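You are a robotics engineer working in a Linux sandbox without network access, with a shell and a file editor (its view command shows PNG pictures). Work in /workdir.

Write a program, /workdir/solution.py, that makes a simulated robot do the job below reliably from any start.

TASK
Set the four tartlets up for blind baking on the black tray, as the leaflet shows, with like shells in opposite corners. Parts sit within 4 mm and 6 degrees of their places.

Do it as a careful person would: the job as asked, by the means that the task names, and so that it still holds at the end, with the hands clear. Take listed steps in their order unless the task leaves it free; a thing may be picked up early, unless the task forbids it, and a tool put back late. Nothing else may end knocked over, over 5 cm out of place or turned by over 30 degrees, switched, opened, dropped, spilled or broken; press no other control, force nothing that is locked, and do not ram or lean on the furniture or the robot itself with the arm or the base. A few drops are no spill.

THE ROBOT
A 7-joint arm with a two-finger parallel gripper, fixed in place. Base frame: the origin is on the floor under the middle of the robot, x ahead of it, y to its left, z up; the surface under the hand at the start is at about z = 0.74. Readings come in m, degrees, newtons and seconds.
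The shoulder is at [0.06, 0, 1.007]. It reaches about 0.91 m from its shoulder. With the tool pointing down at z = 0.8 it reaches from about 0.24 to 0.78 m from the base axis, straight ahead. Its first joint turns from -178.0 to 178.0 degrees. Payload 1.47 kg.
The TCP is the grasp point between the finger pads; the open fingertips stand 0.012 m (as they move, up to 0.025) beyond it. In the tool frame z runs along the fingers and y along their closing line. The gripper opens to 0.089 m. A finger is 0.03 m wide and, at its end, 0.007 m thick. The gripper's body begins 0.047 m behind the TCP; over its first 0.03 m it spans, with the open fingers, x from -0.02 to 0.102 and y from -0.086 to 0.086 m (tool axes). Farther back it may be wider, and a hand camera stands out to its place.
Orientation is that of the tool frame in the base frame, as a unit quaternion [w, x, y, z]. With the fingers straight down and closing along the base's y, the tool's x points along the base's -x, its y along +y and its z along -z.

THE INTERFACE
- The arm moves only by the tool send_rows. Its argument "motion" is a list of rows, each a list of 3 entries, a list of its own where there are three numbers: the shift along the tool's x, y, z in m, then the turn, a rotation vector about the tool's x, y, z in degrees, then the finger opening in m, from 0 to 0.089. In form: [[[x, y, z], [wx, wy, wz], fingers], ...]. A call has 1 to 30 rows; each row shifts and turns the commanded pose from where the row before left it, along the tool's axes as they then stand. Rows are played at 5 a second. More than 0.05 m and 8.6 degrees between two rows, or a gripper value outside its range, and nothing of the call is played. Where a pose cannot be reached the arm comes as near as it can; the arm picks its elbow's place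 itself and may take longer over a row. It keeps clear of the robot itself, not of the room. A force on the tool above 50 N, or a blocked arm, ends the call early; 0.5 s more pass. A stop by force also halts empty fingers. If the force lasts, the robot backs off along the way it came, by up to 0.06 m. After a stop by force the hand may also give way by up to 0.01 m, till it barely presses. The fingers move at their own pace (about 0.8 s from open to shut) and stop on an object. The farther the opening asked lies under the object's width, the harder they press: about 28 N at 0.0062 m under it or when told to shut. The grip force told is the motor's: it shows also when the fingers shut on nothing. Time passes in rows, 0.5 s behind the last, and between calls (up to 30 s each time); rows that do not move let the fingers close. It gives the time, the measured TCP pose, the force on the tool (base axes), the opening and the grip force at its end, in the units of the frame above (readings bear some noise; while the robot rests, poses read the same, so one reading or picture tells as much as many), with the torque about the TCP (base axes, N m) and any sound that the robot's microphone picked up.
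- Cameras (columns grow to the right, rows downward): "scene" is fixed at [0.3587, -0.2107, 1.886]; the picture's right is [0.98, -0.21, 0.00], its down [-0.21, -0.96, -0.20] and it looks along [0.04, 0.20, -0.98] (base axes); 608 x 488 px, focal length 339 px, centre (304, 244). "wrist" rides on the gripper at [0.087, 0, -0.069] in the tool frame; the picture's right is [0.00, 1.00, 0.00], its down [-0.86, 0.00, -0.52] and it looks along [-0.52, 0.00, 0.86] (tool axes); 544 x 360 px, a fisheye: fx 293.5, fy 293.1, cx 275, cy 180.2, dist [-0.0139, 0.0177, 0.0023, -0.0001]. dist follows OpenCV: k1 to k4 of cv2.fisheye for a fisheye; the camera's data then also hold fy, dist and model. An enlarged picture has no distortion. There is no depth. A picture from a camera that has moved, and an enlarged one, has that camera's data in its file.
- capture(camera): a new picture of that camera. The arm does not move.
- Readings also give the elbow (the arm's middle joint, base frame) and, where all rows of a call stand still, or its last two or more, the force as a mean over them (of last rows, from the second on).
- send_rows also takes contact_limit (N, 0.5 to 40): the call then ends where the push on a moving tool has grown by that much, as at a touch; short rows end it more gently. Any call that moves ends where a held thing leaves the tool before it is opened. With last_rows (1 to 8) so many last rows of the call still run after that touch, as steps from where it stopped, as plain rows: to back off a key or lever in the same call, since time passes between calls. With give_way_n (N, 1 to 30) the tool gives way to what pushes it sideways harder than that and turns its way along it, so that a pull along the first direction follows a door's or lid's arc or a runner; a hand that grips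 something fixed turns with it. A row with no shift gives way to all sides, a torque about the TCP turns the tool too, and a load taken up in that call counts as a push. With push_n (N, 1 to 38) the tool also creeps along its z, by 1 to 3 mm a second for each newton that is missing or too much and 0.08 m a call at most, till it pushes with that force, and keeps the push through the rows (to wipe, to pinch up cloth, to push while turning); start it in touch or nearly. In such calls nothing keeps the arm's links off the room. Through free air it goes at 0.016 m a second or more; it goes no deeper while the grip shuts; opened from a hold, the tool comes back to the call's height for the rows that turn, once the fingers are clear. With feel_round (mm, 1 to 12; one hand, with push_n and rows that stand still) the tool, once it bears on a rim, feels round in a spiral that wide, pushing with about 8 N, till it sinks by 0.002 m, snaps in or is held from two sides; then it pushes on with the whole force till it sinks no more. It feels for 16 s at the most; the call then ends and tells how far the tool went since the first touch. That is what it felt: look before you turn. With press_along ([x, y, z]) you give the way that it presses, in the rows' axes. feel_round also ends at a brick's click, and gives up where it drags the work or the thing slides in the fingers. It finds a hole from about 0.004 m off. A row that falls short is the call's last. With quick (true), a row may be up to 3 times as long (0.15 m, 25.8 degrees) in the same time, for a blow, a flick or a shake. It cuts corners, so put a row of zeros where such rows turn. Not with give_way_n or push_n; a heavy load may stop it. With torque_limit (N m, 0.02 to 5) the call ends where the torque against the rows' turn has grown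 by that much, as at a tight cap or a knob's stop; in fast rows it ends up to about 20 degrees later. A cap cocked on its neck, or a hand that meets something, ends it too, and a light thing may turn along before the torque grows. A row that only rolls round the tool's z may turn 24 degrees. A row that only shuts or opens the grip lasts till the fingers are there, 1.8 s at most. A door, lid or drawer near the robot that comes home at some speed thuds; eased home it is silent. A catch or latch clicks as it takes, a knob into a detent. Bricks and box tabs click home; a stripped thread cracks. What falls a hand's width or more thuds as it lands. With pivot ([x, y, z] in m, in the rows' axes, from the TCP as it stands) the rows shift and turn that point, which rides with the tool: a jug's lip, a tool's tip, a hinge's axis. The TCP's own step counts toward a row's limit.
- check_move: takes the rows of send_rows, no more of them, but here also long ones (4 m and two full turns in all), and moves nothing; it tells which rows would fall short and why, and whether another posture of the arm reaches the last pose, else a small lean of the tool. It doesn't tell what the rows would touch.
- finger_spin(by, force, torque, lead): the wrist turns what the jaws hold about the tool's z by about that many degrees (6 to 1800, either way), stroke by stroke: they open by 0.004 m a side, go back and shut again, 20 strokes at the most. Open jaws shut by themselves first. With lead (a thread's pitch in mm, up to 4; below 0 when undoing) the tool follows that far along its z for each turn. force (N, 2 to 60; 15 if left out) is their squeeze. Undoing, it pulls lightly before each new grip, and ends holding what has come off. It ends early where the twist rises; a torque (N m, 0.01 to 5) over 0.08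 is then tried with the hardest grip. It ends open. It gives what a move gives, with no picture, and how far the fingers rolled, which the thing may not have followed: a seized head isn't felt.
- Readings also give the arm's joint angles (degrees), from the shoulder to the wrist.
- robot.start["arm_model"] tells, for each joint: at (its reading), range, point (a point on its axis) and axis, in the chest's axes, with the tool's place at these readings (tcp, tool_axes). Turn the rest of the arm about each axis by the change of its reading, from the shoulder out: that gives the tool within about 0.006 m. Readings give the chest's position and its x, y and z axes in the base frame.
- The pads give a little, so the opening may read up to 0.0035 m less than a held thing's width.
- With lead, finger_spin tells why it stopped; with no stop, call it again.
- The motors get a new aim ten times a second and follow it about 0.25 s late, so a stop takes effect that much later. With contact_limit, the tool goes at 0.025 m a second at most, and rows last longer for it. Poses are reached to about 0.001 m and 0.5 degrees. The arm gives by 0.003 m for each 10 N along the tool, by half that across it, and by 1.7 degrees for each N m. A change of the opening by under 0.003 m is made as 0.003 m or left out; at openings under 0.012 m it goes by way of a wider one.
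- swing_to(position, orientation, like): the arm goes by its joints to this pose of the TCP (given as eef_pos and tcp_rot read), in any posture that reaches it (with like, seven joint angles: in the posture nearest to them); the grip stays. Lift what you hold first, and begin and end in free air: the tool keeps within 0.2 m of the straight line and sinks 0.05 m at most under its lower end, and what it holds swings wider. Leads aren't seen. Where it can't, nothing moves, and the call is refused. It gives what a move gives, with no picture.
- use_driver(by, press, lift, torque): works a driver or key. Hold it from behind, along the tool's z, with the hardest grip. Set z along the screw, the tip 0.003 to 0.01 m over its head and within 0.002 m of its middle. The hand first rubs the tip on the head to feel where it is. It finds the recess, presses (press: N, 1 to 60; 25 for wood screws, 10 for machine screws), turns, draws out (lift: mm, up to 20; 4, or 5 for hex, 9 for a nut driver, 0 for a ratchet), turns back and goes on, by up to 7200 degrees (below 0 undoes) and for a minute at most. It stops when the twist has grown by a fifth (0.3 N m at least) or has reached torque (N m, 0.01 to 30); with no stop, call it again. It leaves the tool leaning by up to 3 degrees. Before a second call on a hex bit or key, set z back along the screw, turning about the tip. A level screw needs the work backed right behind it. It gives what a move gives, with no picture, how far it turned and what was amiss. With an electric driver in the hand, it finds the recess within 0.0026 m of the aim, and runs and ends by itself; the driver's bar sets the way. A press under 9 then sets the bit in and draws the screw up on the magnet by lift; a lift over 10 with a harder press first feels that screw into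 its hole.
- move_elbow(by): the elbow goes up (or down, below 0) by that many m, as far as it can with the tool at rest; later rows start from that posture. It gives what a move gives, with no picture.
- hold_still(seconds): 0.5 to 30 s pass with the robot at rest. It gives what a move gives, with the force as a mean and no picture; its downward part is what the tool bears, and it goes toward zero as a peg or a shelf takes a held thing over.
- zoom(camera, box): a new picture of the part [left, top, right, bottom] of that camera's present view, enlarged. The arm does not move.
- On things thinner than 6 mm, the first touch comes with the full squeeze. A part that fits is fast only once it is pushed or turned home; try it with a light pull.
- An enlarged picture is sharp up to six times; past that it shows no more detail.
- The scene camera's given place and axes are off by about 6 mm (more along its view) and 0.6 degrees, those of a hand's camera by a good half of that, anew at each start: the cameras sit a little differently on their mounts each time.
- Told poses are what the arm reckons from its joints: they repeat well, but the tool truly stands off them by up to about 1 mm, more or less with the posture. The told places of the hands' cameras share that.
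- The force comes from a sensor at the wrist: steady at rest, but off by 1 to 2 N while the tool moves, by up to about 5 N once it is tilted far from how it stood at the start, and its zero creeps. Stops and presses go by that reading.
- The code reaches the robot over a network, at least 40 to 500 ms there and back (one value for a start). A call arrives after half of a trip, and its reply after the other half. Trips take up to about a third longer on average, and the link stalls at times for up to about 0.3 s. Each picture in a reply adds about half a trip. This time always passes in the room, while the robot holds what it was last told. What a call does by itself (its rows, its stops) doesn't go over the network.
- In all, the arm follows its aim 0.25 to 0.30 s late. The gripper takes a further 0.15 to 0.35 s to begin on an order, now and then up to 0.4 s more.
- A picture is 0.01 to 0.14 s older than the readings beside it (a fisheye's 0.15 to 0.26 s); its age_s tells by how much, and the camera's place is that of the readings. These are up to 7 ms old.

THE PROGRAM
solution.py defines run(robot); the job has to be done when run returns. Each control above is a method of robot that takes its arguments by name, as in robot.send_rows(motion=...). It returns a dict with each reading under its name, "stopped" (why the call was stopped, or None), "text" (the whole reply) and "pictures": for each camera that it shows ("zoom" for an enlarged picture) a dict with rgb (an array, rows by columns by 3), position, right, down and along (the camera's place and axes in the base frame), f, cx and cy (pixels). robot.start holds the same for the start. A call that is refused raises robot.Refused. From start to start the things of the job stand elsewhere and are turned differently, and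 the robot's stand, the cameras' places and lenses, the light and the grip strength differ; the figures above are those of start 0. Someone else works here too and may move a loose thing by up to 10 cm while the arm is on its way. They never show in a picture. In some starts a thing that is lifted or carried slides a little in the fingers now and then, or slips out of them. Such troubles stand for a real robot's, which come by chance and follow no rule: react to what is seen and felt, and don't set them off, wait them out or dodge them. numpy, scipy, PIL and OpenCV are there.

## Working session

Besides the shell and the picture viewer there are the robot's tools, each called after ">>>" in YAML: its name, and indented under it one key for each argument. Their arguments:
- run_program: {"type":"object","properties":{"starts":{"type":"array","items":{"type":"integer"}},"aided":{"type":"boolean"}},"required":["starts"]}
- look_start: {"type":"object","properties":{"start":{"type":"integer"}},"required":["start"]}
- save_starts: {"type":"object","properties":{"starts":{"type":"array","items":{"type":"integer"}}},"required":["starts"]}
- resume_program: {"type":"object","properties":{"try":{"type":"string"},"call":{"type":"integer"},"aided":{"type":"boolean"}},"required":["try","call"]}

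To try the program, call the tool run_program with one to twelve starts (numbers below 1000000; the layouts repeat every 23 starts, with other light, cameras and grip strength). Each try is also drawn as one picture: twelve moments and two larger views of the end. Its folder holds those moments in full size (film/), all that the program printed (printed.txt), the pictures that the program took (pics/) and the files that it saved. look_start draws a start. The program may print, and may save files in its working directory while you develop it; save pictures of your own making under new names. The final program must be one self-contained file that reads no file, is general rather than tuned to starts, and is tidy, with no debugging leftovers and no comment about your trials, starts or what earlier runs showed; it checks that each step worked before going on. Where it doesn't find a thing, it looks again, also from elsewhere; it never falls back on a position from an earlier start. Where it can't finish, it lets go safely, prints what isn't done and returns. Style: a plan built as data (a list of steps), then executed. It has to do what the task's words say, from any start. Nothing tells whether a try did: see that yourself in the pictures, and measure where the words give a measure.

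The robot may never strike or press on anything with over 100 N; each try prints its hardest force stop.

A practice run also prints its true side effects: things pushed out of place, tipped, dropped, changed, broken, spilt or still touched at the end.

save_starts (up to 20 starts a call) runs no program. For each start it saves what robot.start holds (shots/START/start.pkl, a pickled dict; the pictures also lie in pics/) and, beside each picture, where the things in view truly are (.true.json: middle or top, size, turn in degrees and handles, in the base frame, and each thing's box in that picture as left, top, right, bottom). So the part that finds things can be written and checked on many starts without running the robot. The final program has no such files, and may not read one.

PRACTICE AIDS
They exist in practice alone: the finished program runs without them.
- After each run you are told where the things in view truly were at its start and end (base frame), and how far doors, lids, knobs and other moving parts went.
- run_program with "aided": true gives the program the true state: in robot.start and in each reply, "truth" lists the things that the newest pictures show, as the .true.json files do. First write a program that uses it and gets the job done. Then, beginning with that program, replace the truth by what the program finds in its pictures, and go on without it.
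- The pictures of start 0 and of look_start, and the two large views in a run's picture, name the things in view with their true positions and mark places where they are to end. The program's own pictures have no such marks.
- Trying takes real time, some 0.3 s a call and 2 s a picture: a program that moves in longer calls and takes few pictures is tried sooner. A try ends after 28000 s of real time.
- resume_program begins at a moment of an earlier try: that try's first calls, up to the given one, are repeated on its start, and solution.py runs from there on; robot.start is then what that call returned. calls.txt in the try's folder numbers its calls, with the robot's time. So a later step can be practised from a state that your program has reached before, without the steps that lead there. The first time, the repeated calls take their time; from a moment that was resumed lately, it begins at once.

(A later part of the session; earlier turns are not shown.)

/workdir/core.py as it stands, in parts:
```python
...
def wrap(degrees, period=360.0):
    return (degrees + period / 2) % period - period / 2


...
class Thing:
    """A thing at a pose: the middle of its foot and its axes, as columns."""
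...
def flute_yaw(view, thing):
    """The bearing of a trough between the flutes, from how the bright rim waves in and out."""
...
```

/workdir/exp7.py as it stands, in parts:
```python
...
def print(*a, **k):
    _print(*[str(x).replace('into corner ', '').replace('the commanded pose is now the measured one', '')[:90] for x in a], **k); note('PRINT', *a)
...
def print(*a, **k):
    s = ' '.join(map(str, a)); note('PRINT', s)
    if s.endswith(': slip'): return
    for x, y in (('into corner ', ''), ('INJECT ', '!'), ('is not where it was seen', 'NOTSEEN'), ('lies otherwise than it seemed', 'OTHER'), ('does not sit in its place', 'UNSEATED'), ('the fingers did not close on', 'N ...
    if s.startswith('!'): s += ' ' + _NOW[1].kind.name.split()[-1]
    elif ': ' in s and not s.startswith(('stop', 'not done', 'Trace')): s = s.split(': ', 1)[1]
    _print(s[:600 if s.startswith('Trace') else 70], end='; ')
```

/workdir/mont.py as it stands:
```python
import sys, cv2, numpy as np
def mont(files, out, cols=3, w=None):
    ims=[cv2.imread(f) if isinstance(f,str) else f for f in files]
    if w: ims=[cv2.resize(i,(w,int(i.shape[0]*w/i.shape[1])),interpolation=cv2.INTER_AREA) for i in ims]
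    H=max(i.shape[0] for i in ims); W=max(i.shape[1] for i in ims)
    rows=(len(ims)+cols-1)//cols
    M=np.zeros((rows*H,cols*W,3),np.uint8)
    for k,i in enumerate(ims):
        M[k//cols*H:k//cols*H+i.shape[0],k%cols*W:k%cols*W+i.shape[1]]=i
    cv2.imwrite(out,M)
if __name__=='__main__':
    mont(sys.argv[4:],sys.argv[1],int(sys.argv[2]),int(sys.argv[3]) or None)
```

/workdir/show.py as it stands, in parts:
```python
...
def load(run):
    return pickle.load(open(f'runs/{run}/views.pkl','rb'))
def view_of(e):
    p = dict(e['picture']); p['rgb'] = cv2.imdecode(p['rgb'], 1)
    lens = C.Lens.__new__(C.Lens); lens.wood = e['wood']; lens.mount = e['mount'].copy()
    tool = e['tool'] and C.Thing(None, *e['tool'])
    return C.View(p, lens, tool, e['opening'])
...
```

```bash
cd /workdir && cat src/e_job.py
```

```text
# -------------------------------------------------------------------------------------- the job

TRAVEL_HEIGHT = 0.06        # of the fingertips, or of what they hold, over the table
STANDOFF = 0.014            # of the fingertips over a thing while it is looked at
UPRIGHT_REACH, MOST_LEAN_TO_PLACE = 0.71, 10
FRAME_OFF_CENTRE = 0.001    # from here on the frame is shifted in the tray
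MOST_SKEW = 4               # of the flutes against the tray
GOOD_FIT = 0.55
ATTEMPTS = 12
SURVEYS = (     # headings, reach, height over the shoulder and lean of the hand
    ((-45, -10, 25, 60, 95), 0.5, 0.113, 35),
    ((100, 70, 40, 10, -20, -50), 0.44, 0.15, 40),
    ((-48, -24, 0, 24, 48, 72, 96), 0.5, 0.07, 28))
CALIBRATION_VIEWS = (   # twist, height and side step of the hand over a loose bottom
    (0, 0.15, 0.08), (-85, 0.15, 0), (-85, 0.05, 0), (0, 0.05, 0), (85, 0.05, 0), (85, 0.15, 0))


class Job:
    """Carries the plan out, step by step, and mends what goes wrong."""

    def __init__(self, robot):
        self.hand, self.scene = Hand(robot), None
        self.held = None        # the thing in the fingers, in the tool's axes
        self.refuge = None      # a free spot for the held thing, and the hand's yaw there
        self.drifts = [0.0]     # how far along the closing line things have ended from where they were aimed

    # -- getting to know the table

    def prepare(self):
        for survey in SURVEYS:
            try:
                views = self.survey(*survey)
                self.scene = Scene(views)
                self.calibrate()
                self.scene = Scene(views)
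                return
            except Trouble as trouble:
                print(f"looking again: {trouble}")
                note("TROUBLE", trouble)
        raise Trouble("the table could not be made out")

    def survey(self, headings, reach, height, lean):
        hand, shots = self.hand, []
        if hand.tool.at[2] < TABLE + 0.15:
            hand.move(hand.pose.shifted(UP * 0.12))
        for heading in headings:
            hand.swing(Pose(SHOULDER + turn(heading) @ [reach, 0, height], heading, lean))
            shots.append(hand.capture())
        hand.lens = Lens([picture for picture, _, _ in shots])
        return [View(picture, hand.lens, tool, opening) for picture, tool, opening in shots]

    def calibrate(self):
        """Finds how the camera sits on its mount, from a loose bottom seen from several sides."""
        hand = self.hand
        discs = [thing for thing in self.scene.loose if thing.kind is BOTTOM and thing.at[2] > TABLE]
        if not discs:
            raise Trouble("no loose bottom is to be seen on the rail")
        disc = min(discs, key=lambda thing: abs(apart(thing.at, SHOULDER) - 0.45))
        heading, marks, sightings = bearing(disc.at - SHOULDER), ring(BOTTOM.radius, BOTTOM.height, count=12)[0], []
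        hand.swing(Pose(SHOULDER + turn(heading) @ [0.45, 0, -0.05], heading))
        for twist, height, aside in CALIBRATION_VIEWS:
            pose = Pose(disc.at + UP * height, heading + twist)
            hand.move(pose.shifted(aside * pose.axes[:, 1]), opening=WIDE)
            view = hand.look_at((disc.at, 0.045))
            rough = Chart([view], disc.at, 0.05, 0.001, RAIL_HEIGHT).find(BOTTOM, 0.4)
            if not rough:
                raise Trouble("the loose bottom is not where it was seen")
            found, _ = refine(view, fit_level(view, rough[0].lifted_to(RAIL_HEIGHT), 0.006)[0], ROUND_MOVES)
            sightings.append((view, view.pixels(found.point(marks))))

        def misfit(values):
            """In mm at the disc; a mount far off its told place counts against it."""
            hand.lens.mount, foot = values[:6], np.array([*values[6:], disc.at[2]])
            errors = [(view.pixels(foot + marks) - pixels).ravel() * np.linalg.norm(foot - view.eye) / view.picture["f"]
                      for view, pixels in sightings]
            return np.r_[np.concatenate(errors) / 0.001, values[:3] / 0.004, values[3:6] / 0.007]
        errors = misfit(least_squares(misfit, np.r_[np.zeros(6), disc.at[:2]], x_scale=1e-3).x)
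        note("calibrated", hand.lens.mount * 1000, np.sqrt(np.mean(errors[:-6] ** 2)))
        if np.sqrt(np.mean(errors[:-6] ** 2)) > 0.8:
            raise Trouble("the views of the loose bottom do not agree")

    def look_from_above(self, point, height, yaw=None):
        """A wide view straight down on a point, or as nearly so as the hand has room for."""
        heading, reach = bearing(point - SHOULDER), max(apart(point, SHOULDER), 0.26 + 0.8 * height)
        eyes = [SHOULDER + turn(heading) @ [reach - less, 0, TABLE + height - SHOULDER[2]]
                for less in np.arange(0, 0.4, 0.04)]
        yaws = [heading] if yaw is None else [yaw, heading + wrap(yaw - heading) / 2, heading]
        self.travel(self.scene.best_view(self.hand.looking_down(eye, yaw) for eye in eyes for yaw in yaws), WIDE)
        return self.hand.look()

    def sweep(self, near):
        """Views of the table and their maps: first round a point, then part by part, the nearest part first."""
        points = [SHOULDER + turn(heading) @ [reach, 0, 0] for heading in range(-50, 101, 30) for reach in (0.5, 0.7)]
        for point in [near] + sorted(points, key=lambda point: apart(point, near)):
            view = self.look_from_above(point, 0.3)
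            yield view, Chart([view], view.eye, 0.36, 0.0025)

    def search(self, kind):
        """Looks for the missing things of a kind. Much is grey, so a loose bottom must also show its outline."""
        scene, sightings = self.scene, []
        for view, chart in self.sweep(self.hand.tool.at):
            for thing in chart.find(kind, 0.4):
                with suppress(Trouble):
                    belief = fit_resting(view, thing, 0.008, scene.supports(thing))[1] if kind is BOTTOM else 1.0
                    sightings.append((belief - 0.16 * scene.misses(thing), thing))
                    note("sighted", kind.name, thing.at[:2], sightings[-1][0])
            sightings.sort(key=lambda sighting: -sighting[0])
            scene.adopt(thing for belief, thing in sightings if belief > 0.7)
            if not scene.missing(kind):
                return
        scene.adopt(thing for _, thing in sightings)

    def find_tray(self, yaw):
        """A view from straight above the tray, and its pose there; it is looked for if it has been moved."""
        known, pattern = self.scene.tray, FRAME if self.scene.placed else TRAY
        sightings = (rough for _, chart in self.sweep(known.at) for rough in chart.find(pattern, 0.4))
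        for rough in chain([known], sightings):
            rough = Thing(TRAY, rough.at, turn(known.yaw + wrap(rough.yaw - known.yaw, 180)))
            view = self.look_from_above(rough.at, 0.19, yaw)
            tray, quality = fit_tray(view, rough)
            if quality > 0.7:
                return view, tray
        raise Trouble("the tray is not to be found")

    def measure_tray(self, yaw=None):
        """Measures the tray and, in the same view, what lies open on it. What is not seen gets a closer look."""
        scene, unseen = self.scene, []
        view, tray = self.find_tray(yaw)
        scene.move_tray(tray)
        for step in scene.uncovered():
            thing, quality = fit_level(view, scene.placed[step], 0.004)
            note("top", step, tray.local(thing.at)[:2] * 1000 - 1000 * HOLE_OFFSET * (step.corner or (0, 0)), quality)
            if quality > 0.45:
                scene.placed[step] = thing
            elif step.corner:
                unseen.append(step)
        for step in unseen:
            self.check_again(step)

    # -- moving about

    @property
    def carried(self):
        """The held thing, where it is now."""
        return self.hand.tool.absolute(self.held)

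    def carrying(self, foot, yaw):
        """The pose of the hand that has the held thing upright with its foot at a point."""
        axis = self.held.axes[:, 2]
        pose = Pose(foot, yaw, float(np.degrees(np.arctan2(axis[0], -axis[2]))))
        return pose.shifted(-pose.axes @ self.held.at)

    def travel(self, goal, opening=None):
        """Rises over everything on the table, goes across, round the leaflet and the stand, and comes down."""
        if self.hand.wound_up and not self.held:
            self.hand.unwind()
        start, leaflet = self.hand.pose, obstacle_points(self.scene.leaflet)
        height = TABLE + TRAVEL_HEIGHT + (start.at[2] - self.carried.at[2] if self.held else 0.025)
        first, last = (pose.shifted(UP * max(height - pose.at[2], 0)) for pose in (start, goal))

        def drawn_in(pose, reach):
            way = (pose.at - SHOULDER) * [1, 1, 0]
            return pose.shifted(way * min(reach / np.linalg.norm(way) - 1, 0))

        def gap(route):
            poses = [a.towards(b, share) for a, b in zip(route, route[1:]) for share in np.linspace(0, 1, 12)]
            return min(min(pose.clearance(leaflet, WIDE) for pose in poses), 0.035)
        detours = [[first, drawn_in(first, reach), drawn_in(last, reach), last] for reach in (0.62, 0.54, 0.46)]
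        path = [start, *max([[first, last]] + detours, key=gap), goal]
        path = [b for a, b in zip(path, path[1:]) if np.linalg.norm(a.at - b.at) > 0.001 or b is goal]
        self.hand.move(*path, opening=opening, pace=0.03 if self.held else 0.04)

    # -- picking up and putting down

    def examine(self, thing):
        """The exact pose of a thing that the hand stands over."""
        view = self.hand.look() if thing.kind is FRAME else self.hand.look_at((thing.at + UP * 0.01, 0.05))
        found, quality = fit_resting(view, thing, 0.008, self.scene.supports(thing))
        note("examined", found.at, found.tilt, quality)
        if quality < max(GOOD_FIT - 0.05 * self.scene.misses(thing), 0.45):
            self.scene.doubt(thing)
            raise Trouble(f"the {thing.kind.name} is not where it was seen")
        if thing.kind.fluted:
            found.axes = found.axes @ turn(flute_yaw(view, found) - found.yaw)
        return found

    def pick(self, thing, grasp):
        """Takes a loose thing, and gives where it lay."""
        hand, scene, kind = self.hand, self.scene, thing.kind
        over = kind.height - kind.grip_height + kind.bite
        scene.loose.remove(thing)
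        scene.failed_grasps.append(grasp)
        self.travel(grasp.backed(over + STANDOFF + (0.03 if kind is FRAME else 0)),
                    WIDE if kind in (FRAME, WEIGHT) else approach_opening(kind) + 0.006)
        found = self.examine(thing)
        if scene.needs_pinch(found) != scene.needs_pinch(thing) or found.tilt > thing.tilt + PROPPED:
            scene.failed_grasps.pop()
            scene.loose.append(found)
            raise Trouble(f"the {kind.name} lies otherwise than it seemed")
        grasp = scene.grasp(found, grasp.yaw + (found.yaw - thing.yaw if kind is FRAME else 0), grasp.lean)
        hand.move(grasp.backed(over + STANDOFF), opening=approach_opening(kind), pace=0.02)
        if hand.feel(grasp) and hand.tool.at[2] > grasp.at[2] + 0.002:
            raise Trouble(f"the fingers met something on the way to the {kind.name}")
        if scene.needs_pinch(found):
            hand.pinch(kind.grip_width + 0.004)
            hand.pinch(kind.grip_width - 0.004)
        else:
            hand.fingers(kind.grip_width - kind.squeeze)
        if not hand.gripping or abs(hand.opening - kind.grip_width) > 0.005:
            raise Trouble(f"the fingers did not close on the {kind.name}")
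        scene.failed_grasps.pop()
        self.held = hand.tool.relative(found)
        self.held.at[1] -= hand.tool.local(found.grip)[1]     # the fingers have centred it
        return found

    def lower(self, goal, force):
        """Lowers the held thing until it touches; gives how far over the goal that was."""
        self.hand.feel(goal, force, 0.0017)
        if not self.hand.gripping:
            raise Trouble(f"the {self.held.kind.name} has left the fingers")
        note("touch", (self.hand.tool.at - goal.at) * 1000)
        return self.hand.tool.at[2] - goal.at[2]

    def let_go(self):
        kind, self.held = self.held.kind, None
        self.hand.fingers(kind.grip_width + 0.007)

    def put_aside(self):
        """Puts the held thing down at its refuge."""
        hand, (spot, yaw) = self.hand, self.refuge
        self.travel(self.carrying(spot.at + UP * 0.02, yaw))
        self.lower(self.carrying(spot.at + UP * 0.0015, yaw), 3)
        self.scene.loose.append(replace(spot, axes=turn(self.carried.yaw)))
        self.let_go()
        hand.move(hand.pose.backed(0.04))

    def restage(self, thing, spot):
        """Moves a thing to a spot on the table from where it can be taken well."""
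        grasp, yaw = self.scene.choose_grasp(thing, spot)
        self.refuge = spot, yaw
        self.pick(thing, grasp)
        self.put_aside()
        return self.scene.loose[-1]

    def fetch(self, step):
        """Picks up a thing for a step, and gives the yaw of the hand to set it down with."""
        scene, kind = self.scene, step.kind
        things = [thing for thing in scene.loose if thing.kind is kind]
        if not things:
            raise Trouble(f"no {kind.name} is to be found")
        thing = min(things, key=lambda thing: (not scene.on_tray(thing), apart(thing.at, SHOULDER)))
        if scene.on_tray(thing) or thing.tilt > PROPPED:
            came_from = self.refuge and self.refuge[0].kind is kind
            thing = self.restage(thing, self.refuge[0] if came_from else scene.free_spot(thing))
        grasp, yaw = scene.choose_grasp(thing, scene.place_of(step))
        if kind is FRAME:
            self.measure_tray(yaw)
            grasp, yaw = scene.choose_grasp(thing, scene.place_of(step))
        elif grasp.lean > MOST_LEAN_TO_PLACE and apart(thing.at, SHOULDER) > UPRIGHT_REACH:
            thing = self.restage(thing, scene.free_spot(thing))
            grasp, yaw = scene.choose_grasp(thing, scene.place_of(step))
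        self.refuge = self.pick(thing, grasp), self.hand.pose.yaw
        return yaw

    # -- setting things in their places

    def set_frame(self, step, yaw):
        """Lowers the frame into the tray. Caught on the rim, it slopes down to the side where there is room."""
        hand, place = self.hand, self.scene.place_of(step)
        self.travel(self.carrying(place.at + UP * 0.036, yaw))
        aside, guesses = np.zeros(3), [place.axes @ [*corner, 0] for corner in CORNERS]
        for _ in range(7):
            view = hand.look()
            frame, quality = fit_free(view, self.carried, 0.004, self.carried.at[2] - TABLE - np.array([0, 0.005]))
            if quality < 0.4:
                raise Trouble("the frame cannot be made out in the fingers")
            self.held = hand.tool.relative(frame)
            goal = self.carrying(place.at + aside, hand.pose.yaw + wrap(place.yaw - frame.yaw, 180))
            hand.move(goal.shifted(UP * 0.02), pace=0.02)
            if self.lower(goal.shifted(UP * -0.001), 4) < 0.0025:
                break
            frame, _ = fit_free(hand.look(), self.carried, 0.004, PERCHES)
            note("perch", frame.at, frame.tilt, frame.axes[:2, 2])
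            if is_seated(frame):
                break
            if frame.tilt > 1.2:
                aside = aside + 0.002 * frame.axes[:, 2] * [1, 1, 0] / np.hypot(*frame.axes[:2, 2])
            else:
                guesses.append(guesses.pop(0))
                aside = 0.002 * guesses[0]
            hand.move(hand.pose.shifted(UP * 0.025), pace=0.02)
        else:
            raise Trouble("the frame does not go into the tray")
        self.release_frame(step, yaw)
        self.centre_frame(step, yaw)

    def centre_frame(self, step, yaw):
        """Shifts the frame to the middle of the tray, just off its floor, since every corner shares its offset."""
        hand, scene = self.hand, self.scene
        for _ in range(2):
            self.measure_tray(yaw)
            frame = scene.placed[step]
            if apart(frame.at, scene.tray.at) < FRAME_OFF_CENTRE:
                return
            grasp, _ = scene.choose_grasp(frame, frame)
            scene.loose.append(scene.placed.pop(step))
            middle = self.pick(frame, grasp).at + scene.tray.at - frame.at
            gripped, _ = fit_level(hand.look(), self.carried, 0.003)
            goal = hand.pose.shifted((middle - gripped.at) * [1, 1, 0])
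            hand.move(hand.pose.shifted(UP * 0.002), goal.shifted(UP * 0.002), pace=0.002)
            self.lower(goal, 4)
            self.release_frame(step, yaw)

    def release_frame(self, step, yaw):
        self.let_go()
        self.hand.move(self.hand.pose.shifted(UP * 0.04))
        self.check_frame(step, yaw)

    def check_frame(self, step, yaw=None):
        scene, place = self.scene, self.scene.place_of(step)
        view = self.look_from_above(place.at, 0.19, yaw)
        frame, quality = fit_free(view, place, 0.006, PERCHES)
        note("check", step, frame.at - place.at, frame.tilt, quality)
        if quality < GOOD_FIT or not is_seated(frame):
            raise Trouble("the frame does not lie flat in the tray")
        scene.tray = Thing(TRAY, frame.at, turn(frame.yaw)).lifted_to(0.0)
        scene.placed[step] = frame.levelled(FRAME.seat)

    def sight_socket(self, view, step):
        """The step's place as a view shows it."""
        place, socket = self.scene.place_of(step), self.scene.vessel(step)
        seen, quality = fit_level(view, socket, 0.005)
        if quality < 0.45:
            raise Trouble(f"the {socket.kind.name} is not where it was seen")
        return replace(place, at=place.at + seen.at - socket.at)

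    def set_round(self, step, yaw):
        """Lowers a round thing into its socket, and lets go before the fingers land on anything."""
        hand, kind, place = self.hand, step.kind, self.scene.place_of(step)
        if kind.fluted:
            yaw += wrap(place.yaw - self.carried.yaw - yaw + hand.pose.yaw, 360 / FLUTES)
        viewing = self.carrying(place.lifted_to(TRAVEL_HEIGHT).at - 0.03 * turn(yaw)[:, 0], yaw)
        self.travel(viewing)
        place = self.sight_socket(hand.look_at((self.carried.grip, 0.04), (place.at + UP * 0.01, 0.045)), step)
        across, drift = turn(yaw)[:, 1], np.clip(np.mean(self.drifts), -0.0012, 0.0012)
        aim = replace(place, at=place.at + self.scene.correction(step) - drift * across)
        goal, above = self.carrying(aim.at, yaw), self.carrying(aim.lifted_to(0.036).at, yaw)
        lean = np.radians(goal.lean)
        lowest = goal.at[2] - fingertip(kind.grip_width) * np.cos(lean) - 0.015 * abs(np.sin(lean))
        goal = goal.shifted(UP * max(0.001, TABLE + kind.brim + 0.002 - lowest))
        hand.move(above.shifted(UP * 0.01), above, pace=0.02)
        if self.lower(goal, 3) > 0.008:
            raise Trouble(f"the {kind.name} met something above its place")
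        self.let_go()
        hand.move(hand.pose.shifted(UP * 0.035), viewing.shifted(0.01 * turn(yaw)[:, 0]), pace=0.03)
        self.check_round(step, hand.look_at((place.at + UP * 0.01, 0.045)), place)
        if kind.play:
            self.drifts.append((self.scene.placed[step].at - aim.at) @ across)
        note("drift", np.mean(self.drifts) * 1000)

    def check_round(self, step, view, place):
        """Counts a thing as placed if it sits level and square in its place, and as loose if it only lies there."""
        scene, kind = self.scene, step.kind
        scene.placed.pop(step, None)
        scene.loose = [thing for thing in scene.loose if thing not in scene.strays(step)]
        thing, quality = fit_resting(view, place, 0.004, [kind.seat])
        note("check", step, (thing.at - place.at) * 1000, thing.tilt, quality)
        if quality < 0.5:
            if kind is BOTTOM and Chart([view], place.at, 0.01, 0.001, kind.seat).mask("black").mean() < 0.5:
                scene.loose.append(place)       # something covers the hole of the tin
            raise Trouble(f"the {kind.name} is not to be made out in its place")
        propped = thing.tilt > PROPPED or thing.at[2] > place.at[2] + 0.004
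        aside = apart(thing.at, place.at) > (0.0026 if kind is BOTTOM else 0.004)
        askew = kind.fluted and abs(wrap(flute_yaw(view, thing) - place.yaw, 360 / FLUTES)) > MOST_SKEW
        if propped or aside or askew:
            scene.loose.append(thing)
            raise Trouble(f"the {kind.name} lies {'tilted' if propped else 'off centre' if aside else 'turned'}")
        scene.placed[step] = thing

    def check_again(self, step):
        """Goes back to a step's place and checks it."""
        if step.kind is FRAME:
            self.check_frame(step)
            self.scene.loose = [thing for thing in self.scene.loose if thing.kind is not FRAME]
        else:
            place = self.scene.place_of(step)
            yaws = bearing(place.at - SHOULDER) + np.array([0, 40, -40, 80, -80])
            poses = (Pose(place.lifted_to(0.09).at - 0.025 * turn(yaw)[:, 0], yaw) for yaw in yaws)
            self.travel(self.scene.best_view(poses), WIDE)
            view = self.hand.look_at((place.at + UP * 0.01, 0.045))
            self.check_round(step, view, self.sight_socket(view, step) if step.kind is BOTTOM else place)

    def free_bottom(self, step):
        """Levels a loose bottom that is wedged in its tin: the tin goes down over the frame's knob and up again."""
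        hand, scene, tin_step = self.hand, self.scene, Step(TIN, step.corner)
        knob, tin = scene.placed[Step(FRAME)].point(UP * FRAME.height), scene.placed[tin_step]
        grasp, _ = scene.choose_grasp(tin, tin)
        self.refuge = scene.free_spot(tin), grasp.yaw
        scene.loose.append(scene.placed.pop(tin_step))
        self.pick(tin, grasp)
        self.travel(self.carrying(knob + UP * 0.016, grasp.yaw))
        low = self.carrying(knob - UP * 0.013, grasp.yaw)
        self.lower(low, 3)
        hand.move(*(low.shifted(0.0028 * way) for way in ring(1, 0, count=8)[1][[*range(8), 0]]), low)
        hand.move(low.shifted(UP * 0.016), pace=0.002)
        self.set_round(tin_step, grasp.yaw)
        self.check_again(step)

    # -- the steps

    def free_hand(self):
        """Leaves the hand empty and clear above the things."""
        hand = self.hand
        if self.held and hand.gripping:
            if hand.wound_up:
                hand.unwind()
            self.put_aside()
        self.held = None
        if hand.gripping:
            hand.fingers(min(hand.opening + 0.008, WIDE))
        if hand.tool.at[2] < TABLE + 0.08:
            hand.move(hand.pose.shifted(UP * (TABLE + 0.09 - hand.tool.at[2])))

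    def carry_out(self, step):
        scene = self.scene
        if scene.strays(step):
            with suppress(Trouble):
                return self.check_again(step)
        if step.kind is BOTTOM and scene.strays(step):
            return self.free_bottom(step)
        yaw = self.fetch(step)
        return (self.set_frame if step.kind is FRAME else self.set_round)(step, yaw)

    def undone(self):
        return [step for step in PLAN if not self.scene or step not in self.scene.placed]

    def work(self):
        """Does the first step that is not done, till none is left. The tray is measured after each layer."""
        scene, troubles, measured = self.scene, Counter(), True
        while self.undone() or not measured:
            step = (self.undone() or PLAN[-1:])[0]
            note("STEP", step)
            try:
                self.free_hand()
                if scene.missing(step.kind):
                    self.search(step.kind)
                if measured:
                    self.carry_out(step)
                    measured = step.corner not in (None, CORNERS[-1])
                else:
                    self.measure_tray()
                    measured = True
            except Trouble as trouble:
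                print(f"{step}: {trouble}")
                note("TROUBLE", trouble)
                troubles[step] += 1
                measured = not scene.placed
                if troubles[step] == ATTEMPTS:
                    raise Trouble(f"{step} failed {ATTEMPTS} times") from trouble

    def withdraw(self):
        self.free_hand()
        heading = bearing(self.hand.tool.at - SHOULDER)
        self.travel(Pose(SHOULDER + turn(heading) @ [0.42, 0, -0.03], heading), WIDE)


def run(robot):
    job = Job(robot)
    try:
        job.prepare()
        job.work()
    except Trouble as trouble:
        print(f"stopping: {trouble}")
    if job.scene:
        try:
            job.withdraw()
        except Trouble as trouble:
            print(f"the hand could not withdraw: {trouble}")
    print("not done: " + "; ".join(map(str, job.undone())) if job.undone() else "the four tartlets are set up")
```

```bash
cd /workdir && grep -n -A70 'STEP shell\|STEP cocoa' runs/031_start119/trace.txt | grep -v 'fit .* tray' | cut -c1-170 | grep -n '#' | tail -90; cat exp8.py; cat t21.py
```

```text
7:435-   # top frame into the tray [0.0621 0.2492] 0.7305
8:436-   # fit 48 tin 2 [ 0.5191 -0.0008  0.744 ] yaw 79.7 tilt 0.0 q 0.98
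9:437-   # top tin into corner (1, 1) [-0.1218 -0.4217] 0.976
10:438-   # fit 48 tin 2 [ 0.5002 -0.1031  0.744 ] yaw 79.7 tilt 0.0 q 0.83
11:439-   # top tin into corner (-1, 1) [-0.2049 -0.0697] 0.8263
12:440-   # fit 48 tin 2 [ 0.5799 -0.1179  0.744 ] yaw 79.7 tilt 0.0 q 0.84
13:441-   # top tin into corner (-1, -1) [-0.5468  0.8403] 0.8417
14:442-   # fit 48 tin 2 [ 0.5993 -0.0152  0.744 ] yaw 79.7 tilt 0.0 q 0.84
15:443-   # top tin into corner (1, -1) [-0.0424  0.0356] 0.8417
16:444-   # fit 48 loose bottom 2 [ 0.5186 -0.0008  0.746 ] yaw 79.7 tilt 0.0 q 0.88
17:445-   # top loose bottom into corner (1, 1) [-0.2881  0.0421] 0.875
18:446-   # fit 48 loose bottom 2 [ 0.5    -0.1029  0.746 ] yaw 79.7 tilt 0.0 q 0.97
19:447-   # top loose bottom into corner (-1, 1) [-0.0248  0.1736] 0.9706
20:448-   # fit 48 loose bottom 2 [ 0.5801 -0.1181  0.746 ] yaw 79.7 tilt 0.0 q 0.93
21:449-   # top loose bottom into corner (-1, -1) [-0.696  0.618] 0.925
22:450-   # fit 48 loose bottom 2 [ 0.5998 -0.0149  0.746 ] yaw 79.7 tilt 0.0 q 1.00
23:451-   # top loose bottom into corner (1, -1) [ 0.3845 -0.3772] 1.0
24:452:   # STEP cocoa shell into corner (1, 1)
25:453-   # state at call 183
26:454-   # grasp cocoa shell 0.0 0 -15.0 0.5
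29:457-   # view 49
30:458-   # fit 49 cocoa shell 2 [ 0.5501 -0.2389  0.74  ] yaw 0.0 tilt 0.0 q 0.87
31:459-   # examined [ 0.5501 -0.2389  0.74  ] 0.0 0.8667
37:465-   # view 50
38:466-   # fit 50 tin 2 [ 0.5192 -0.0006  0.744 ] yaw 79.7 tilt 0.0 q 0.83
41:469-   # touch [ 0.3303  0.1637 -0.7433]
45:473-   # view 51
46:474-   # fit 51 cocoa shell 2 [ 0.5189 -0.0003  0.7476] yaw 79.7 tilt 0.0 q 0.79
47:475-   # free 51 cocoa shell [ 0.5225 -0.0011  0.7524] yaw 79.1 tilt 6.0 q 0.78
48:476-   # check cocoa shell into corner (1, 1) [-0.3521  0.2391  0.    ] 0.0 0.7875
49:477-   # drift -0.1027
50:478-   # STEP plain shell into corner (-1, 1)
51:479-   # state at call 195
52:480-   # grasp plain shell 0.0 0 0.0 0.0
56:484-   # view 52
57:485-   # fit 52 plain shell 2 [ 0.5701 -0.404   0.74  ] yaw 0.0 tilt 0.0 q 0.90
58:486-   # examined [ 0.5701 -0.404   0.74  ] 0.0 0.9042
64:492-   # view 53
65:493-   # fit 53 tin 2 [ 0.5006 -0.1036  0.744 ] yaw 79.7 tilt 0.0 q 0.88
68:496-   # touch [-0.2404 -0.2497 -0.3634]
72:500-   # view 54
73:501-   # fit 54 plain shell 2 [ 0.5    -0.1036  0.7476] yaw 79.7 tilt 0.0 q 0.84
74:502-   # check plain shell into corner (-1, 1) [-0.579   0.0439  0.    ] 0.0 0.8417
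75:503-   # TROUBLE the plain shell lies turned
76:504-   # STEP plain shell into corner (-1, 1)
79:507-   # view 55
80:514-   # tray [ 0.55   -0.0589  0.7399] 0.9921
81:515-   # fit 55 frame 3 [ 0.5496 -0.0588  0.744 ] yaw 79.9 tilt 0.0 q 0.70
82:516-   # top frame into the tray [-0.0227  0.3267] 0.7045
83:517-   # fit 55 tin 2 [ 0.5802 -0.1176  0.744 ] yaw 79.8 tilt 0.0 q 0.85
84:518-   # top tin into corner (-1, -1) [-0.4141  0.8646] 0.85
85:519-   # fit 55 tin 2 [ 0.5994 -0.0151  0.744 ] yaw 79.8 tilt 0.0 q 0.86
86:520-   # top tin into corner (1, -1) [-0.1628  0.1181] 0.8583
87:521-   # fit 55 loose bottom 2 [ 0.5803 -0.1178  0.746 ] yaw 79.8 tilt 0.0 q 0.94
88:522-   # top loose bottom into corner (-1, -1) [-0.6491  0.7157] 0.9417
90:576:   # STEP cocoa shell into corner (-1, -1)
91:577-   # state at call 234
92:578-   # grasp cocoa shell 0.0 12 0.0 6.0
93:579-   # grasp cocoa shell 0.0 12 0.0 6.0
97:583-   # view 61
98:584-   # fit 61 cocoa shell 2 [ 0.617  -0.5169  0.74  ] yaw 0.0 tilt 0.0 q 0.85
99:585-   # examined [ 0.617  -0.5169  0.74  ] 0.0 0.8542
105:591-   # touch [-0.0288 -0.3966 -0.1002]
108:594-   # grasp cocoa shell 0.0 0 0.0 0.0
111:597-   # view 62
112:598-   # fit 62 cocoa shell 2 [ 0.5665 -0.47    0.74  ] yaw -0.6 tilt 0.0 q 0.85
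113:599-   # examined [ 0.5665 -0.47    0.74  ] 0.0 0.8542
119:605-   # view 63
120:606-   # fit 63 tin 2 [ 0.5807 -0.1183  0.744 ] yaw 79.8 tilt 0.0 q 0.85
123:609-   # touch [-0.2364  0.2293 -0.1237]
127:613-   # view 64
128:614-   # fit 64 cocoa shell 2 [ 0.5813 -0.118   0.7476] yaw 79.8 tilt 0.0 q 0.72
129:615-   # free 64 cocoa shell [ 0.5844 -0.1184  0.7515] yaw 79.8 tilt 4.6 q 0.82
130:616-   # check cocoa shell into corner (-1, -1) [0.6417 0.3176 0.    ] 0.0 0.7208
131:617-   # drift -0.2697
132:618-   # STEP plain shell into corner (1, -1)
133:619-   # state at call 256
134:620-   # grasp plain shell 0.0 9 0.0 4.5
138:624-   # view 65
139:625-   # fit 65 plain shell 2 [ 0.6677 -0.4401  0.74  ] yaw 0.0 tilt 0.0 q 0.83
140:626-   # examined [ 0.6677 -0.4401  0.74  ] 0.0 0.8333
146:632-   # view 66
147:633-   # fit 66 tin 2 [ 0.5996 -0.0151  0.744 ] yaw 79.8 tilt 0.0 q 0.83
150:636-   # touch [-0.0114  0.2791  0.6141]
154:640-   # view 67
155:641-   # fit 67 plain shell 2 [ 0.5997 -0.0148  0.7476] yaw 79.8 tilt 0.0 q 0.72
156:642-   # free 67 plain shell [ 0.5925 -0.0145  0.7499] yaw 80.1 tilt 30.7 q 0.77
157:643-   # check plain shell into corner (1, -1) [0.117  0.2155 0.    ] 0.0 0.7208
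158:644-   # TROUBLE the plain shell lies turned
159:645-   # STEP plain shell into corner (1, -1)

# force turned tins and shells on the first attempt
_TURNED = set(); _sr = Job.set_round
def _sr2(self, step, yaw):
    if step.kind.fluted and step not in _TURNED and step.corner in CORNERS[1:] and (step.kind is not TIN or step.corner == CORNERS[2]):
        _TURNED.add(step); self.held.axes = self.held.axes @ turn(7)
    return _sr(self, step, yaw)
Job.set_round = _sr2
import re, glob, numpy as np, core as C
from show import load, view_of
R={}
for d in sorted(glob.glob('runs/02[46789]*')):
    L=load(d[5:]); n=None; tray=None
    for l in open(d+'/trace.txt'):
        if m:=re.match(r'\s*# view (\d+)',l):
            n=int(m[1]); f=[f for f in L[n]['fits'] if f[0]=='TRAY' and f[3]==4]
            if f: tray=C.bearing(max(f,key=lambda f:f[4])[2][:,0])
        if (m:=re.match(r'\s*# check (tin|plain|cocoa).*\] (\S+) (\S+)',l)) and float(m[2])==0:
            k=m[1].upper(); f=max((f for f in L[n]['fits'] if f[0]==k and f[3]==2),key=lambda f:f[4])
            R.setdefault(k,[]).append((C.wrap(C.flute_yaw(view_of(L[n]),C.Thing(getattr(C,k),f[1],f[2]))-tray,18),d[5:],n))
for k,v in R.items():
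    a=np.array([x[0] for x in v]); print(k,len(a),'mean %.1f sd %.1f'%(a.mean(),a.std()),[(round(x[0],1),*x[1:]) for x in v if abs(x[0])>2.5])
```

```bash
cd /workdir && cat src/b_sight.py
```

```text
# ------------------------------------------------------------------------------------- pictures

WOOD_OVER_GREY = np.array([0.18, 0.30])     # log(R/G) and log(G/B) of the table less those of grey
CHROMA_AXES = np.array([[0.18, 0.30], [0.30, -0.18]]) / (WOOD_OVER_GREY @ WOOD_OVER_GREY)


def log_colours(rgb, blur):
    logs = np.log(cv2.GaussianBlur(rgb.astype(np.float32), (0, 0), blur) + 4)
    return np.dstack([logs[..., 0] - logs[..., 1], logs[..., 1] - logs[..., 2], logs[..., 1]])


def sample(image, pixels):
    return cv2.remap(image, pixels[..., 0].astype(np.float32), pixels[..., 1].astype(np.float32),
                     cv2.INTER_LINEAR, borderMode=cv2.BORDER_REPLICATE)


def camera_axes(picture):
    return np.array([picture["right"], picture["down"], picture["along"]], float).T


class Lens:
    """What is learnt about a camera: how it sits on its mount, and how it renders the wood."""

    def __init__(self, pictures):
        self.mount = np.zeros(6)
        colours = np.vstack([log_colours(p["rgb"], 1.5)[::3, ::3].reshape(-1, 3) for p in pictures])
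        chroma = colours[colours[:, 2] > 3.8, :2]
        self.wood = WOOD_OVER_GREY
        for width in (0.16, 0.12, 0.08, 0.06):
            self.wood = np.median(chroma[np.linalg.norm(chroma - self.wood, axis=1) < width], axis=0)


class View:
    """A picture as warmth (grey 0, wood 1), redness (wood 0) and brightness (log, wood 0)."""

    def __init__(self, picture, lens, tool=None, opening=None):
        self.picture, self.lens, self.tool, self.opening = picture, lens, tool, opening
        self.told_axes = camera_axes(picture)
        self.height, self.width = picture["rgb"].shape[:2]
        colours = log_colours(picture["rgb"], 1.0)
        chroma = (colours[..., :2] - self.lens.wood) @ CHROMA_AXES.T + [1, 0]
        wood = (abs(chroma[..., 0] - 1) < 0.2) & (abs(chroma[..., 1]) < 0.06)
        level = np.median(colours[wood, 2]) if wood.mean() > 0.03 else np.percentile(colours[..., 2], 70)
        self.tones = np.dstack([chroma, colours[..., 2] - level]).astype(np.float32)

    @property
    def eye(self):
        return self.picture["position"] + self.told_axes @ self.lens.mount[:3]

    @property
    def axes(self):
        return self.told_axes @ Rotation.from_rotvec(self.lens.mount[3:]).as_matrix()

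    def pixels(self, points):
        picture, rays = self.picture, (points - self.eye) @ self.axes
        if picture.get("model") == "fisheye":
            across = np.maximum(np.hypot(rays[..., 0], rays[..., 1]), 1e-9)
            angle = np.arctan2(across, rays[..., 2])
            scale = angle * np.polyval([*picture["dist"][::-1], 1], np.minimum(angle, 1.3) ** 2) / across
        else:
            scale = 1 / np.maximum(rays[..., 2], 1e-6)
        focal = [picture["f"], picture.get("fy", picture["f"])]
        return rays[..., :2] * scale[..., None] * focal + [picture["cx"] - 0.5, picture["cy"] - 0.5]

    def shows(self, points, margin=0.002):
        """Which points lie in the picture and are not hidden by the hand."""
        pixels = self.pixels(points)
        shown = np.all((pixels > 3) & (pixels < [self.width - 4, self.height - 4]), axis=-1)
        if self.tool is None:
            return shown
        eye = (self.eye - self.tool.at) @ self.tool.axes
        rays = (points - self.eye) @ self.tool.axes
        for x in (0.016, 0.008, 0.0, -0.008, -0.016):
            share = (x - eye[0]) / np.minimum(rays[..., 0], -1e-6)
            aside = abs(eye[1] + share * rays[..., 1]) - self.opening / 2
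            back = fingertip(self.opening) - (eye[2] + share * rays[..., 2])
            finger = (back > -margin) & (aside > -margin) & (aside < 0.008 + margin + 0.45 * back)
            shown &= ~((share < 1.05) & (finger | (back > 0.045)))
        return shown


def ramp(values, zero, one):
    return np.clip((values - zero) / (one - zero), 0, 1)


COLOURS = {
    "wood": lambda w, r, b: ramp(abs(w - 1), 0.35, 0.2) * ramp(abs(r), 0.14, 0.07),
    "gold": lambda w, r, b: ramp(w, 1.2, 1.5) * ramp(r, 0.2, 0.1),
    "cream": lambda w, r, b: ramp(r, -0.05, -0.11) * ramp(abs(w - 0.9), 0.5, 0.35) * ramp(b, -0.9, -0.6),
    "brown": lambda w, r, b: ramp(r, 0.2, 0.35) * ramp(w, 0.1, 0.35) * ramp(b, -0.5, -0.8),
    "blue": lambda w, r, b: ramp(w, -0.25, -0.6) * ramp(r, 0.05, 0.15),
    "grey": lambda w, r, b: ramp(abs(w), 0.55, 0.35) * ramp(b, -0.55, -0.35),
    "not grey": lambda w, r, b: 1 - COLOURS["grey"](w, r, b),
    "black": lambda w, r, b: ramp(abs(w), 0.65, 0.4) * ramp(b, -0.3, -0.5),
    "white": lambda w, r, b: ramp(abs(w), 0.55, 0.35) * ramp(b, -0.1, 0.15),
    "rail": lambda w, r, b: ramp(abs(w - 1), 0.25, 0.45) + ramp(r, 0.08, 0.16) * ramp(abs(w - 1), 0.45, 0.25),
}


class Chart:
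    """A map of the table from above, merged from views; the steepest view of a spot counts most."""

    def __init__(self, views, centre, reach, cell, height=0.012):
        steps = np.arange(-reach, reach, cell)
        x, y = np.meshgrid(centre[0] + steps, centre[1] + steps)
        self.cell, self.points = cell, np.dstack([x, y, np.full_like(x, TABLE + height)])
        total, weights = 0.0, 0.0
        for view in views:
            rays = view.eye - self.points
            weight = view.shows(self.points, 0.004) * (rays[..., 2] / np.linalg.norm(rays, axis=2)) ** 24
            total = total + weight[..., None] * sample(view.tones, view.pixels(self.points))
            weights = weights + weight
        self.seen = (weights > 1e-8).astype(np.float32)
        self.tones = total / np.maximum(weights, 1e-12)[..., None]
        self.masks = {}

    def mask(self, colour):
        if colour not in self.masks:
            self.masks[colour] = (COLOURS[colour](*self.tones.transpose(2, 0, 1)) * self.seen).astype(np.float32)
        return self.masks[colour]

    def share(self, colour, region, reach, yaw=0.0, least_seen=0.7):
        """For each cell, the share of the region round it that has the colour, as far as it is seen."""
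        steps = np.arange(-int(reach / self.cell), int(reach / self.cell) + 1) * self.cell
        kernel = region(*(np.dstack(np.meshgrid(steps, steps)) @ turn(yaw)[:2, :2]).transpose(2, 0, 1))
        kernel = kernel.astype(np.float32) / kernel.sum()
        hits, seen = (cv2.filter2D(image, -1, kernel, borderType=cv2.BORDER_CONSTANT)
                      for image in (self.mask(colour), self.seen))
        return hits / np.maximum(seen, least_seen)

    def find(self, kind, least=0.5):
        """The things of a kind that the map shows, the likeliest first."""
        return self.find_large(kind, least) if kind in PATTERNS else self.find_round(kind, least)

    def find_round(self, kind, least):
        radius = kind.radius
        score = (self.share(kind.colour, band(0.6 * radius if kind is TIN else 0.0, 0.95 * radius), radius)
                 - 1.5 * self.share(kind.colour, band(radius + 0.005, radius + 0.011), radius + 0.011))
        score *= self.share("wood", band(0.0, 0.14), 0.14, least_seen=0.01) > 0.3     # on the table, not beside it
        found = []
        while score.max() > least and len(found) < 12:
            point = self.points[np.unravel_index(score.argmax(), score.shape)]
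            found.append(Thing(kind, point).lifted_to(0.0))
            score[np.linalg.norm(self.points - point, axis=2) < 1.8 * radius] = 0
        return found

    def find_large(self, kind, least):
        reach, period, regions = PATTERNS[kind]

        def at_yaw(yaw):
            score = np.prod([self.share(colour, region, reach, yaw) for colour, region in regions], axis=0)
            cell = np.unravel_index(score.argmax(), score.shape)
            return score[cell], yaw, self.points[cell]
        yaw = max(map(at_yaw, np.arange(0, period, 6.0)), key=lambda hit: hit[0])[1]
        score, yaw, point = max(map(at_yaw, yaw + np.arange(-4, 5.0)), key=lambda hit: hit[0])
        note("pattern", kind.name, point, yaw, float(score))
        return [Thing(kind, point, turn(yaw)).lifted_to(0.0)] if score > least else []


def band(inner, outer):
    return lambda x, y: (np.hypot(x, y) >= inner) & (np.hypot(x, y) <= outer)


def box(size, grown=0.0):
    return lambda x, y: (abs(x) <= size[0] / 2 + grown) & (abs(y) <= size[1] / 2 + grown)


def border(size, inner, outer):
    return lambda x, y: box(size, outer)(x, y) & ~box(size, inner)(x, y)


def in_holes(x, y):
    return np.hypot(abs(x) - HOLE_OFFSET[0], abs(y) - HOLE_OFFSET[1]) < HOLE_RADIUS


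PATTERNS = {    # reach, period of yaw, and the regions that must have certain colours
    TRAY: (0.16, 180, (("black", border(TRAY_SIZE, -0.02, 0.0)), ("wood", border(TRAY_SIZE, 0.002, 0.014)))),
    FRAME: (0.15, 180, (("grey", lambda x, y: box(FRAME_SIZE)(x, y) & ~in_holes(x, y)),
                        ("not grey", lambda x, y: in_holes(x, y) | border(FRAME_SIZE, 0.002, 0.01)(x, y)))),
    RAIL: (0.17, 180, (("rail", box(RAIL_SIZE)),
                       ("wood", lambda x, y: (abs(x) < 0.16) & (abs(y - 0.03) < 0.007)),
                       ("wood", lambda x, y: (abs(x) < 0.16) & (abs(y + 0.03) < 0.007)))),
    LEAFLET: (0.26, 360, (("white", lambda x, y: (abs(y) < 0.21) & (x > 0) & (x < 0.012)),
                          ("wood", lambda x, y: (abs(y) < 0.21) & (x < 0) & (x > -0.02)),
                          ("wood", lambda x, y: (abs(abs(y) - 0.235) < 0.015) & (abs(x) < 0.02)))),
}


# ------------------------------------------------------------------------------ fitting outlines

LEVEL_SHIFTS = np.eye(6)[:2]
LEVEL_MOVES = np.eye(6)[[0, 1, 5]]
UPRIGHT_MOVES = np.eye(6)[[0, 1, 2, 5]]
ROUND_MOVES = np.eye(6)[:5]
ALL_MOVES = np.eye(6)


class Edges:
    """Edge strength along short lines across the outline of a thing, as a view shows it."""

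    STEP = 0.5

    def __init__(self, view, thing, reach):
        points, normals, contrasts = thing.outline(view.eye)
        keep = view.shows(thing.point(points))
        if keep.sum() < 12:
            raise Trouble(f"the {thing.kind.name} is out of sight")
        self.view, self.points, normals = view, points[keep], normals[keep]
        self.start = view.pixels(thing.point(self.points))
        along = view.pixels(thing.point(self.points + 1e-4 * np.cross(UP, normals))) - self.start
        along /= np.linalg.norm(along, axis=1, keepdims=True)
        self.across = np.c_[along[:, 1], -along[:, 0]]
        outward = view.pixels(thing.point(self.points + 1e-4 * normals)) - self.start
        self.across *= np.sign(np.sum(self.across * outward, axis=1))[:, None]
        self.scale = view.picture["f"] / np.linalg.norm(thing.at - view.eye)
        count = int(max(reach * self.scale, 2.0) / self.STEP)
        self.offsets = np.arange(-count, count + 1) * self.STEP
        lines = self.start[:, None] + self.across[:, None] * self.offsets[:, None]
        gap = max(1.0, 0.0003 * self.scale) * self.across[:, None]
        rise = np.mean([sample(view.tones, lines - gap + side * along[:, None])
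                        - sample(view.tones, lines + gap + side * along[:, None]) for side in (-2, 0, 2)], axis=0)
        self.strength = np.sum(rise * contrasts[keep][:, None], axis=2)

    def shifts(self, thing):
        """How far, in pixels, each point has gone along its line when the thing is at this pose."""
        return np.sum((self.view.pixels(thing.point(self.points)) - self.start) * self.across, axis=1)

    def support(self, shifts):
        """How well edges bear out each row of shifts, from 0 to 1."""
        soft = cv2.GaussianBlur(np.tanh(np.maximum(self.strength, 0) / 0.4), (0, 0),
                                sigmaX=max(0.0004 * self.scale / self.STEP, 1), sigmaY=0.5)
        columns = np.clip(np.rint((shifts - self.offsets[0]) / self.STEP).astype(int), 0, len(self.offsets) - 1)
        return soft[np.arange(len(self.points)), columns].mean(axis=-1)

    def peaks(self):
        """Where the edge lies on each line, and whether there is a clear one."""
        rows, best = np.arange(len(self.points)), self.strength.argmax(axis=1)
        inner = np.clip(best, 1, len(self.offsets) - 2)
        before, peak, after = (self.strength[rows, inner + k] for k in (-1, 0, 1))
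        nudge = 0.5 * (before - after) / np.minimum(before - 2 * peak + after, -1e-6)
        return self.offsets[inner] + self.STEP * np.clip(nudge, -1, 1), (best == inner) & (peak > 0.08)


def align(view, thing, freedoms, spans):
    """The pose, on a grid of the given spans along the freedoms, that the edges bear out best."""
    edges = Edges(view, thing, 0.012)
    slopes = np.array([edges.shifts(thing.moved(1e-4 * freedom)) / 1e-4 for freedom in freedoms])
    count = 25 if len(freedoms) < 3 else 15
    grid = np.array(list(product(*(np.linspace(-span, span, count) for span in spans))))
    return thing.moved(grid[edges.support(grid @ slopes).argmax()] @ freedoms)


def refine(view, thing, freedoms):
    """The pose that fits the nearest edges, and the share of the outline that they confirm."""
    for reach in (0.002, 0.0013, 0.0013):
        edges = Edges(view, thing, reach)
        offsets, clear = edges.peaks()
        slopes = np.array([edges.shifts(thing.moved(1e-4 * freedom)) / 1e-4 for freedom in freedoms]).T
        slack, change = max(0.0005 * edges.scale, 0.7), np.zeros(len(freedoms))
        for _ in range(8):
            weighted = slopes.T * clear / (1 + ((slopes @ change - offsets) / slack) ** 2)
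            change = np.linalg.solve(weighted @ slopes + 100 * np.eye(len(freedoms)), weighted @ offsets)
        thing = thing.moved(change @ freedoms)
    return thing, float(np.mean(clear & (abs(slopes @ change - offsets) < 1.6 * slack)))


def fit_level(view, thing, span):
    """The pose of a thing that lies within a span of where it is thought to be, at the same height and tilt."""
    if thing.kind in PATTERNS:
        freedoms, spans = LEVEL_MOVES, (span, span, 0.05)
    else:
        freedoms, spans = LEVEL_SHIFTS, (span, span)
    return refine(view, align(view, thing, freedoms, spans), freedoms)


def fit_tray(view, tray):
    """The tray's pose from straight above. Its height is left free, which takes up small errors of scale."""
    starts = (fit_level(view, tray.lifted_to(height), 0.008)[0] for height in (0.0, -0.0015, 0.0015))
    tray, quality = best_fit(refine(view, start, UPRIGHT_MOVES) for start in starts)
    note("tray", tray.at, quality)
    return tray.lifted_to(0.0), quality


def best_fit(fits):
    return max(fits, key=lambda fit: fit[1])


def fit_free(view, thing, span, heights, rises=(0.005,)):
    """The pose of a thing that may lie at any of the heights, level or with a side up by about one of the rises."""
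    slopes = [np.zeros(3)] + [turn(thing.yaw + angle)[:, 0] * rise / thing.kind.radius
                              for angle in range(0, 360, 45) for rise in rises]
    starts = [thing.levelled(height).moved(np.r_[0, 0, 0, slope]) for height in heights for slope in slopes]
    fits = sorted((fit_level(view, start, span) for start in starts), key=lambda fit: -fit[1])
    return best_fit(refine(view, near, ALL_MOVES if thing.kind in PATTERNS else ROUND_MOVES) for near, _ in fits[:4])


def fit_resting(view, thing, span, heights):
    """The pose of a thing that lies level at one of the heights, unless it fits clearly better propped up."""
    level = best_fit(fit_level(view, thing.levelled(height), span) for height in heights)
    if level[1] > 0.8:
        return level
    propped = fit_free(view, thing, 0.008, np.arange(min(heights), max(heights) + 0.01, 0.0045), (0.005, 0.0115))
    return propped if propped[1] > level[1] + (0.1 if thing.kind is FRAME else 0.2) else level


def flute_yaw(view, thing):
    """The bearing of a trough between the flutes, from how the bright rim waves in and out."""
    kind, per_flute = thing.kind, 12
    points = thing.at + np.array([ring(kind.radius + step, kind.height, count=per_flute * FLUTES)[0]
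                                  for step in np.arange(-0.003, 0.001, 0.0002)])
    light = sample(view.tones, view.pixels(points))[..., 2]
    even = uniform_filter1d(light, per_flute, axis=1, mode="wrap")
    dent = np.sum((light - even) * np.gradient(even, axis=0), axis=0) * view.shows(points).all(axis=0)
    return float(np.degrees(np.angle(dent @ np.exp(2j * np.pi * np.arange(len(dent)) / per_flute)))) / FLUTES
```

```bash
cd /workdir && cat show.py | head -40; cat > t22.py <<'E'
import numpy as np, core as C, sys
from show import load, view_of
L=load('031_start119')
for n in (51,64,62,49):
    for f in L[n]['fits']:
        if f[0]=='COCOA':
            th=C.Thing(C.COCOA,f[1],f[2])
            print(n,f[3],np.round(f[1],4),round(f[4],2),round(C.wrap(C.flute_yaw(view_of(L[n]),th)-79.8,18),1))
E
python t22.py | awk '!s[$0]++' | head -40; python show.py 031_start119 2 700 view51 view64
```

```text
import sys, pickle, cv2, numpy as np
import core as C
from mont import mont
def load(run):
    return pickle.load(open(f'runs/{run}/views.pkl','rb'))
def view_of(e):
    p = dict(e['picture']); p['rgb'] = cv2.imdecode(p['rgb'], 1)
    lens = C.Lens.__new__(C.Lens); lens.wood = e['wood']; lens.mount = e['mount'].copy()
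    tool = e['tool'] and C.Thing(None, *e['tool'])
    return C.View(p, lens, tool, e['opening'])
def draw(e, fits=True, scale=1, extra=()):
    v = view_of(e); img = np.ascontiguousarray(v.picture['rgb'][..., ::-1])
    img = cv2.resize(img, None, fx=scale, fy=scale, interpolation=cv2.INTER_CUBIC)
    things = [C.Thing(getattr(C, f[0]), f[1], f[2]) for f in e['fits']] if fits else []
    for t, col in zip(things + list(extra), [(0,0,255),(0,255,0),(255,0,0),(255,0,255),(0,255,255)]*9):
        pts = t.point(t.outline(v.eye)[0])
        for (x, y), s in zip((v.pixels(pts) + .5) * scale, v.shows(pts)):
            if s: cv2.circle(img, (int(x), int(y)), 1, col, -1)
    return img
if __name__ == '__main__':
    run, cols, w = sys.argv[1], int(sys.argv[2]), int(sys.argv[3]); L = load(run); files = []
    for a in sys.argv[4:]:
        n = int(a.rstrip('n')); img = draw(L[n], not a.endswith('n'), 2 if w > 600 else 1)
        cv2.imwrite(f'/tmp/v{a}.png', img); files.append(f'/tmp/v{a}.png')
    mont(files, '/tmp/m.png', cols, w)
51 2 [ 5.189e-01 -3.000e-04  7.476e-01] 0.79 1.0
51 6 [ 0.5225 -0.0011  0.7524] 0.78 -0.1
64 2 [ 0.5813 -0.118   0.7476] 0.72 -3.7
64 6 [ 0.5844 -0.1184  0.7515] 0.82 -1.5
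62 2 [ 0.5665 -0.47    0.74  ] 0.85 -8.6
49 2 [ 0.5501 -0.2389  0.74  ] 0.87 -2.4Traceback (most recent call last):
  File "/workdir/show.py", line 23, in <module>
    n = int(a.rstrip('n')); img = draw(L[n], not a.endswith('n'), 2 if w > 600 else 1)
ValueError: invalid literal for int() with base 10: 'view51'
```

```bash
cd /workdir && python show.py 031_start119 2 900 51 64 51n 64n
```

```text
(no output)
```

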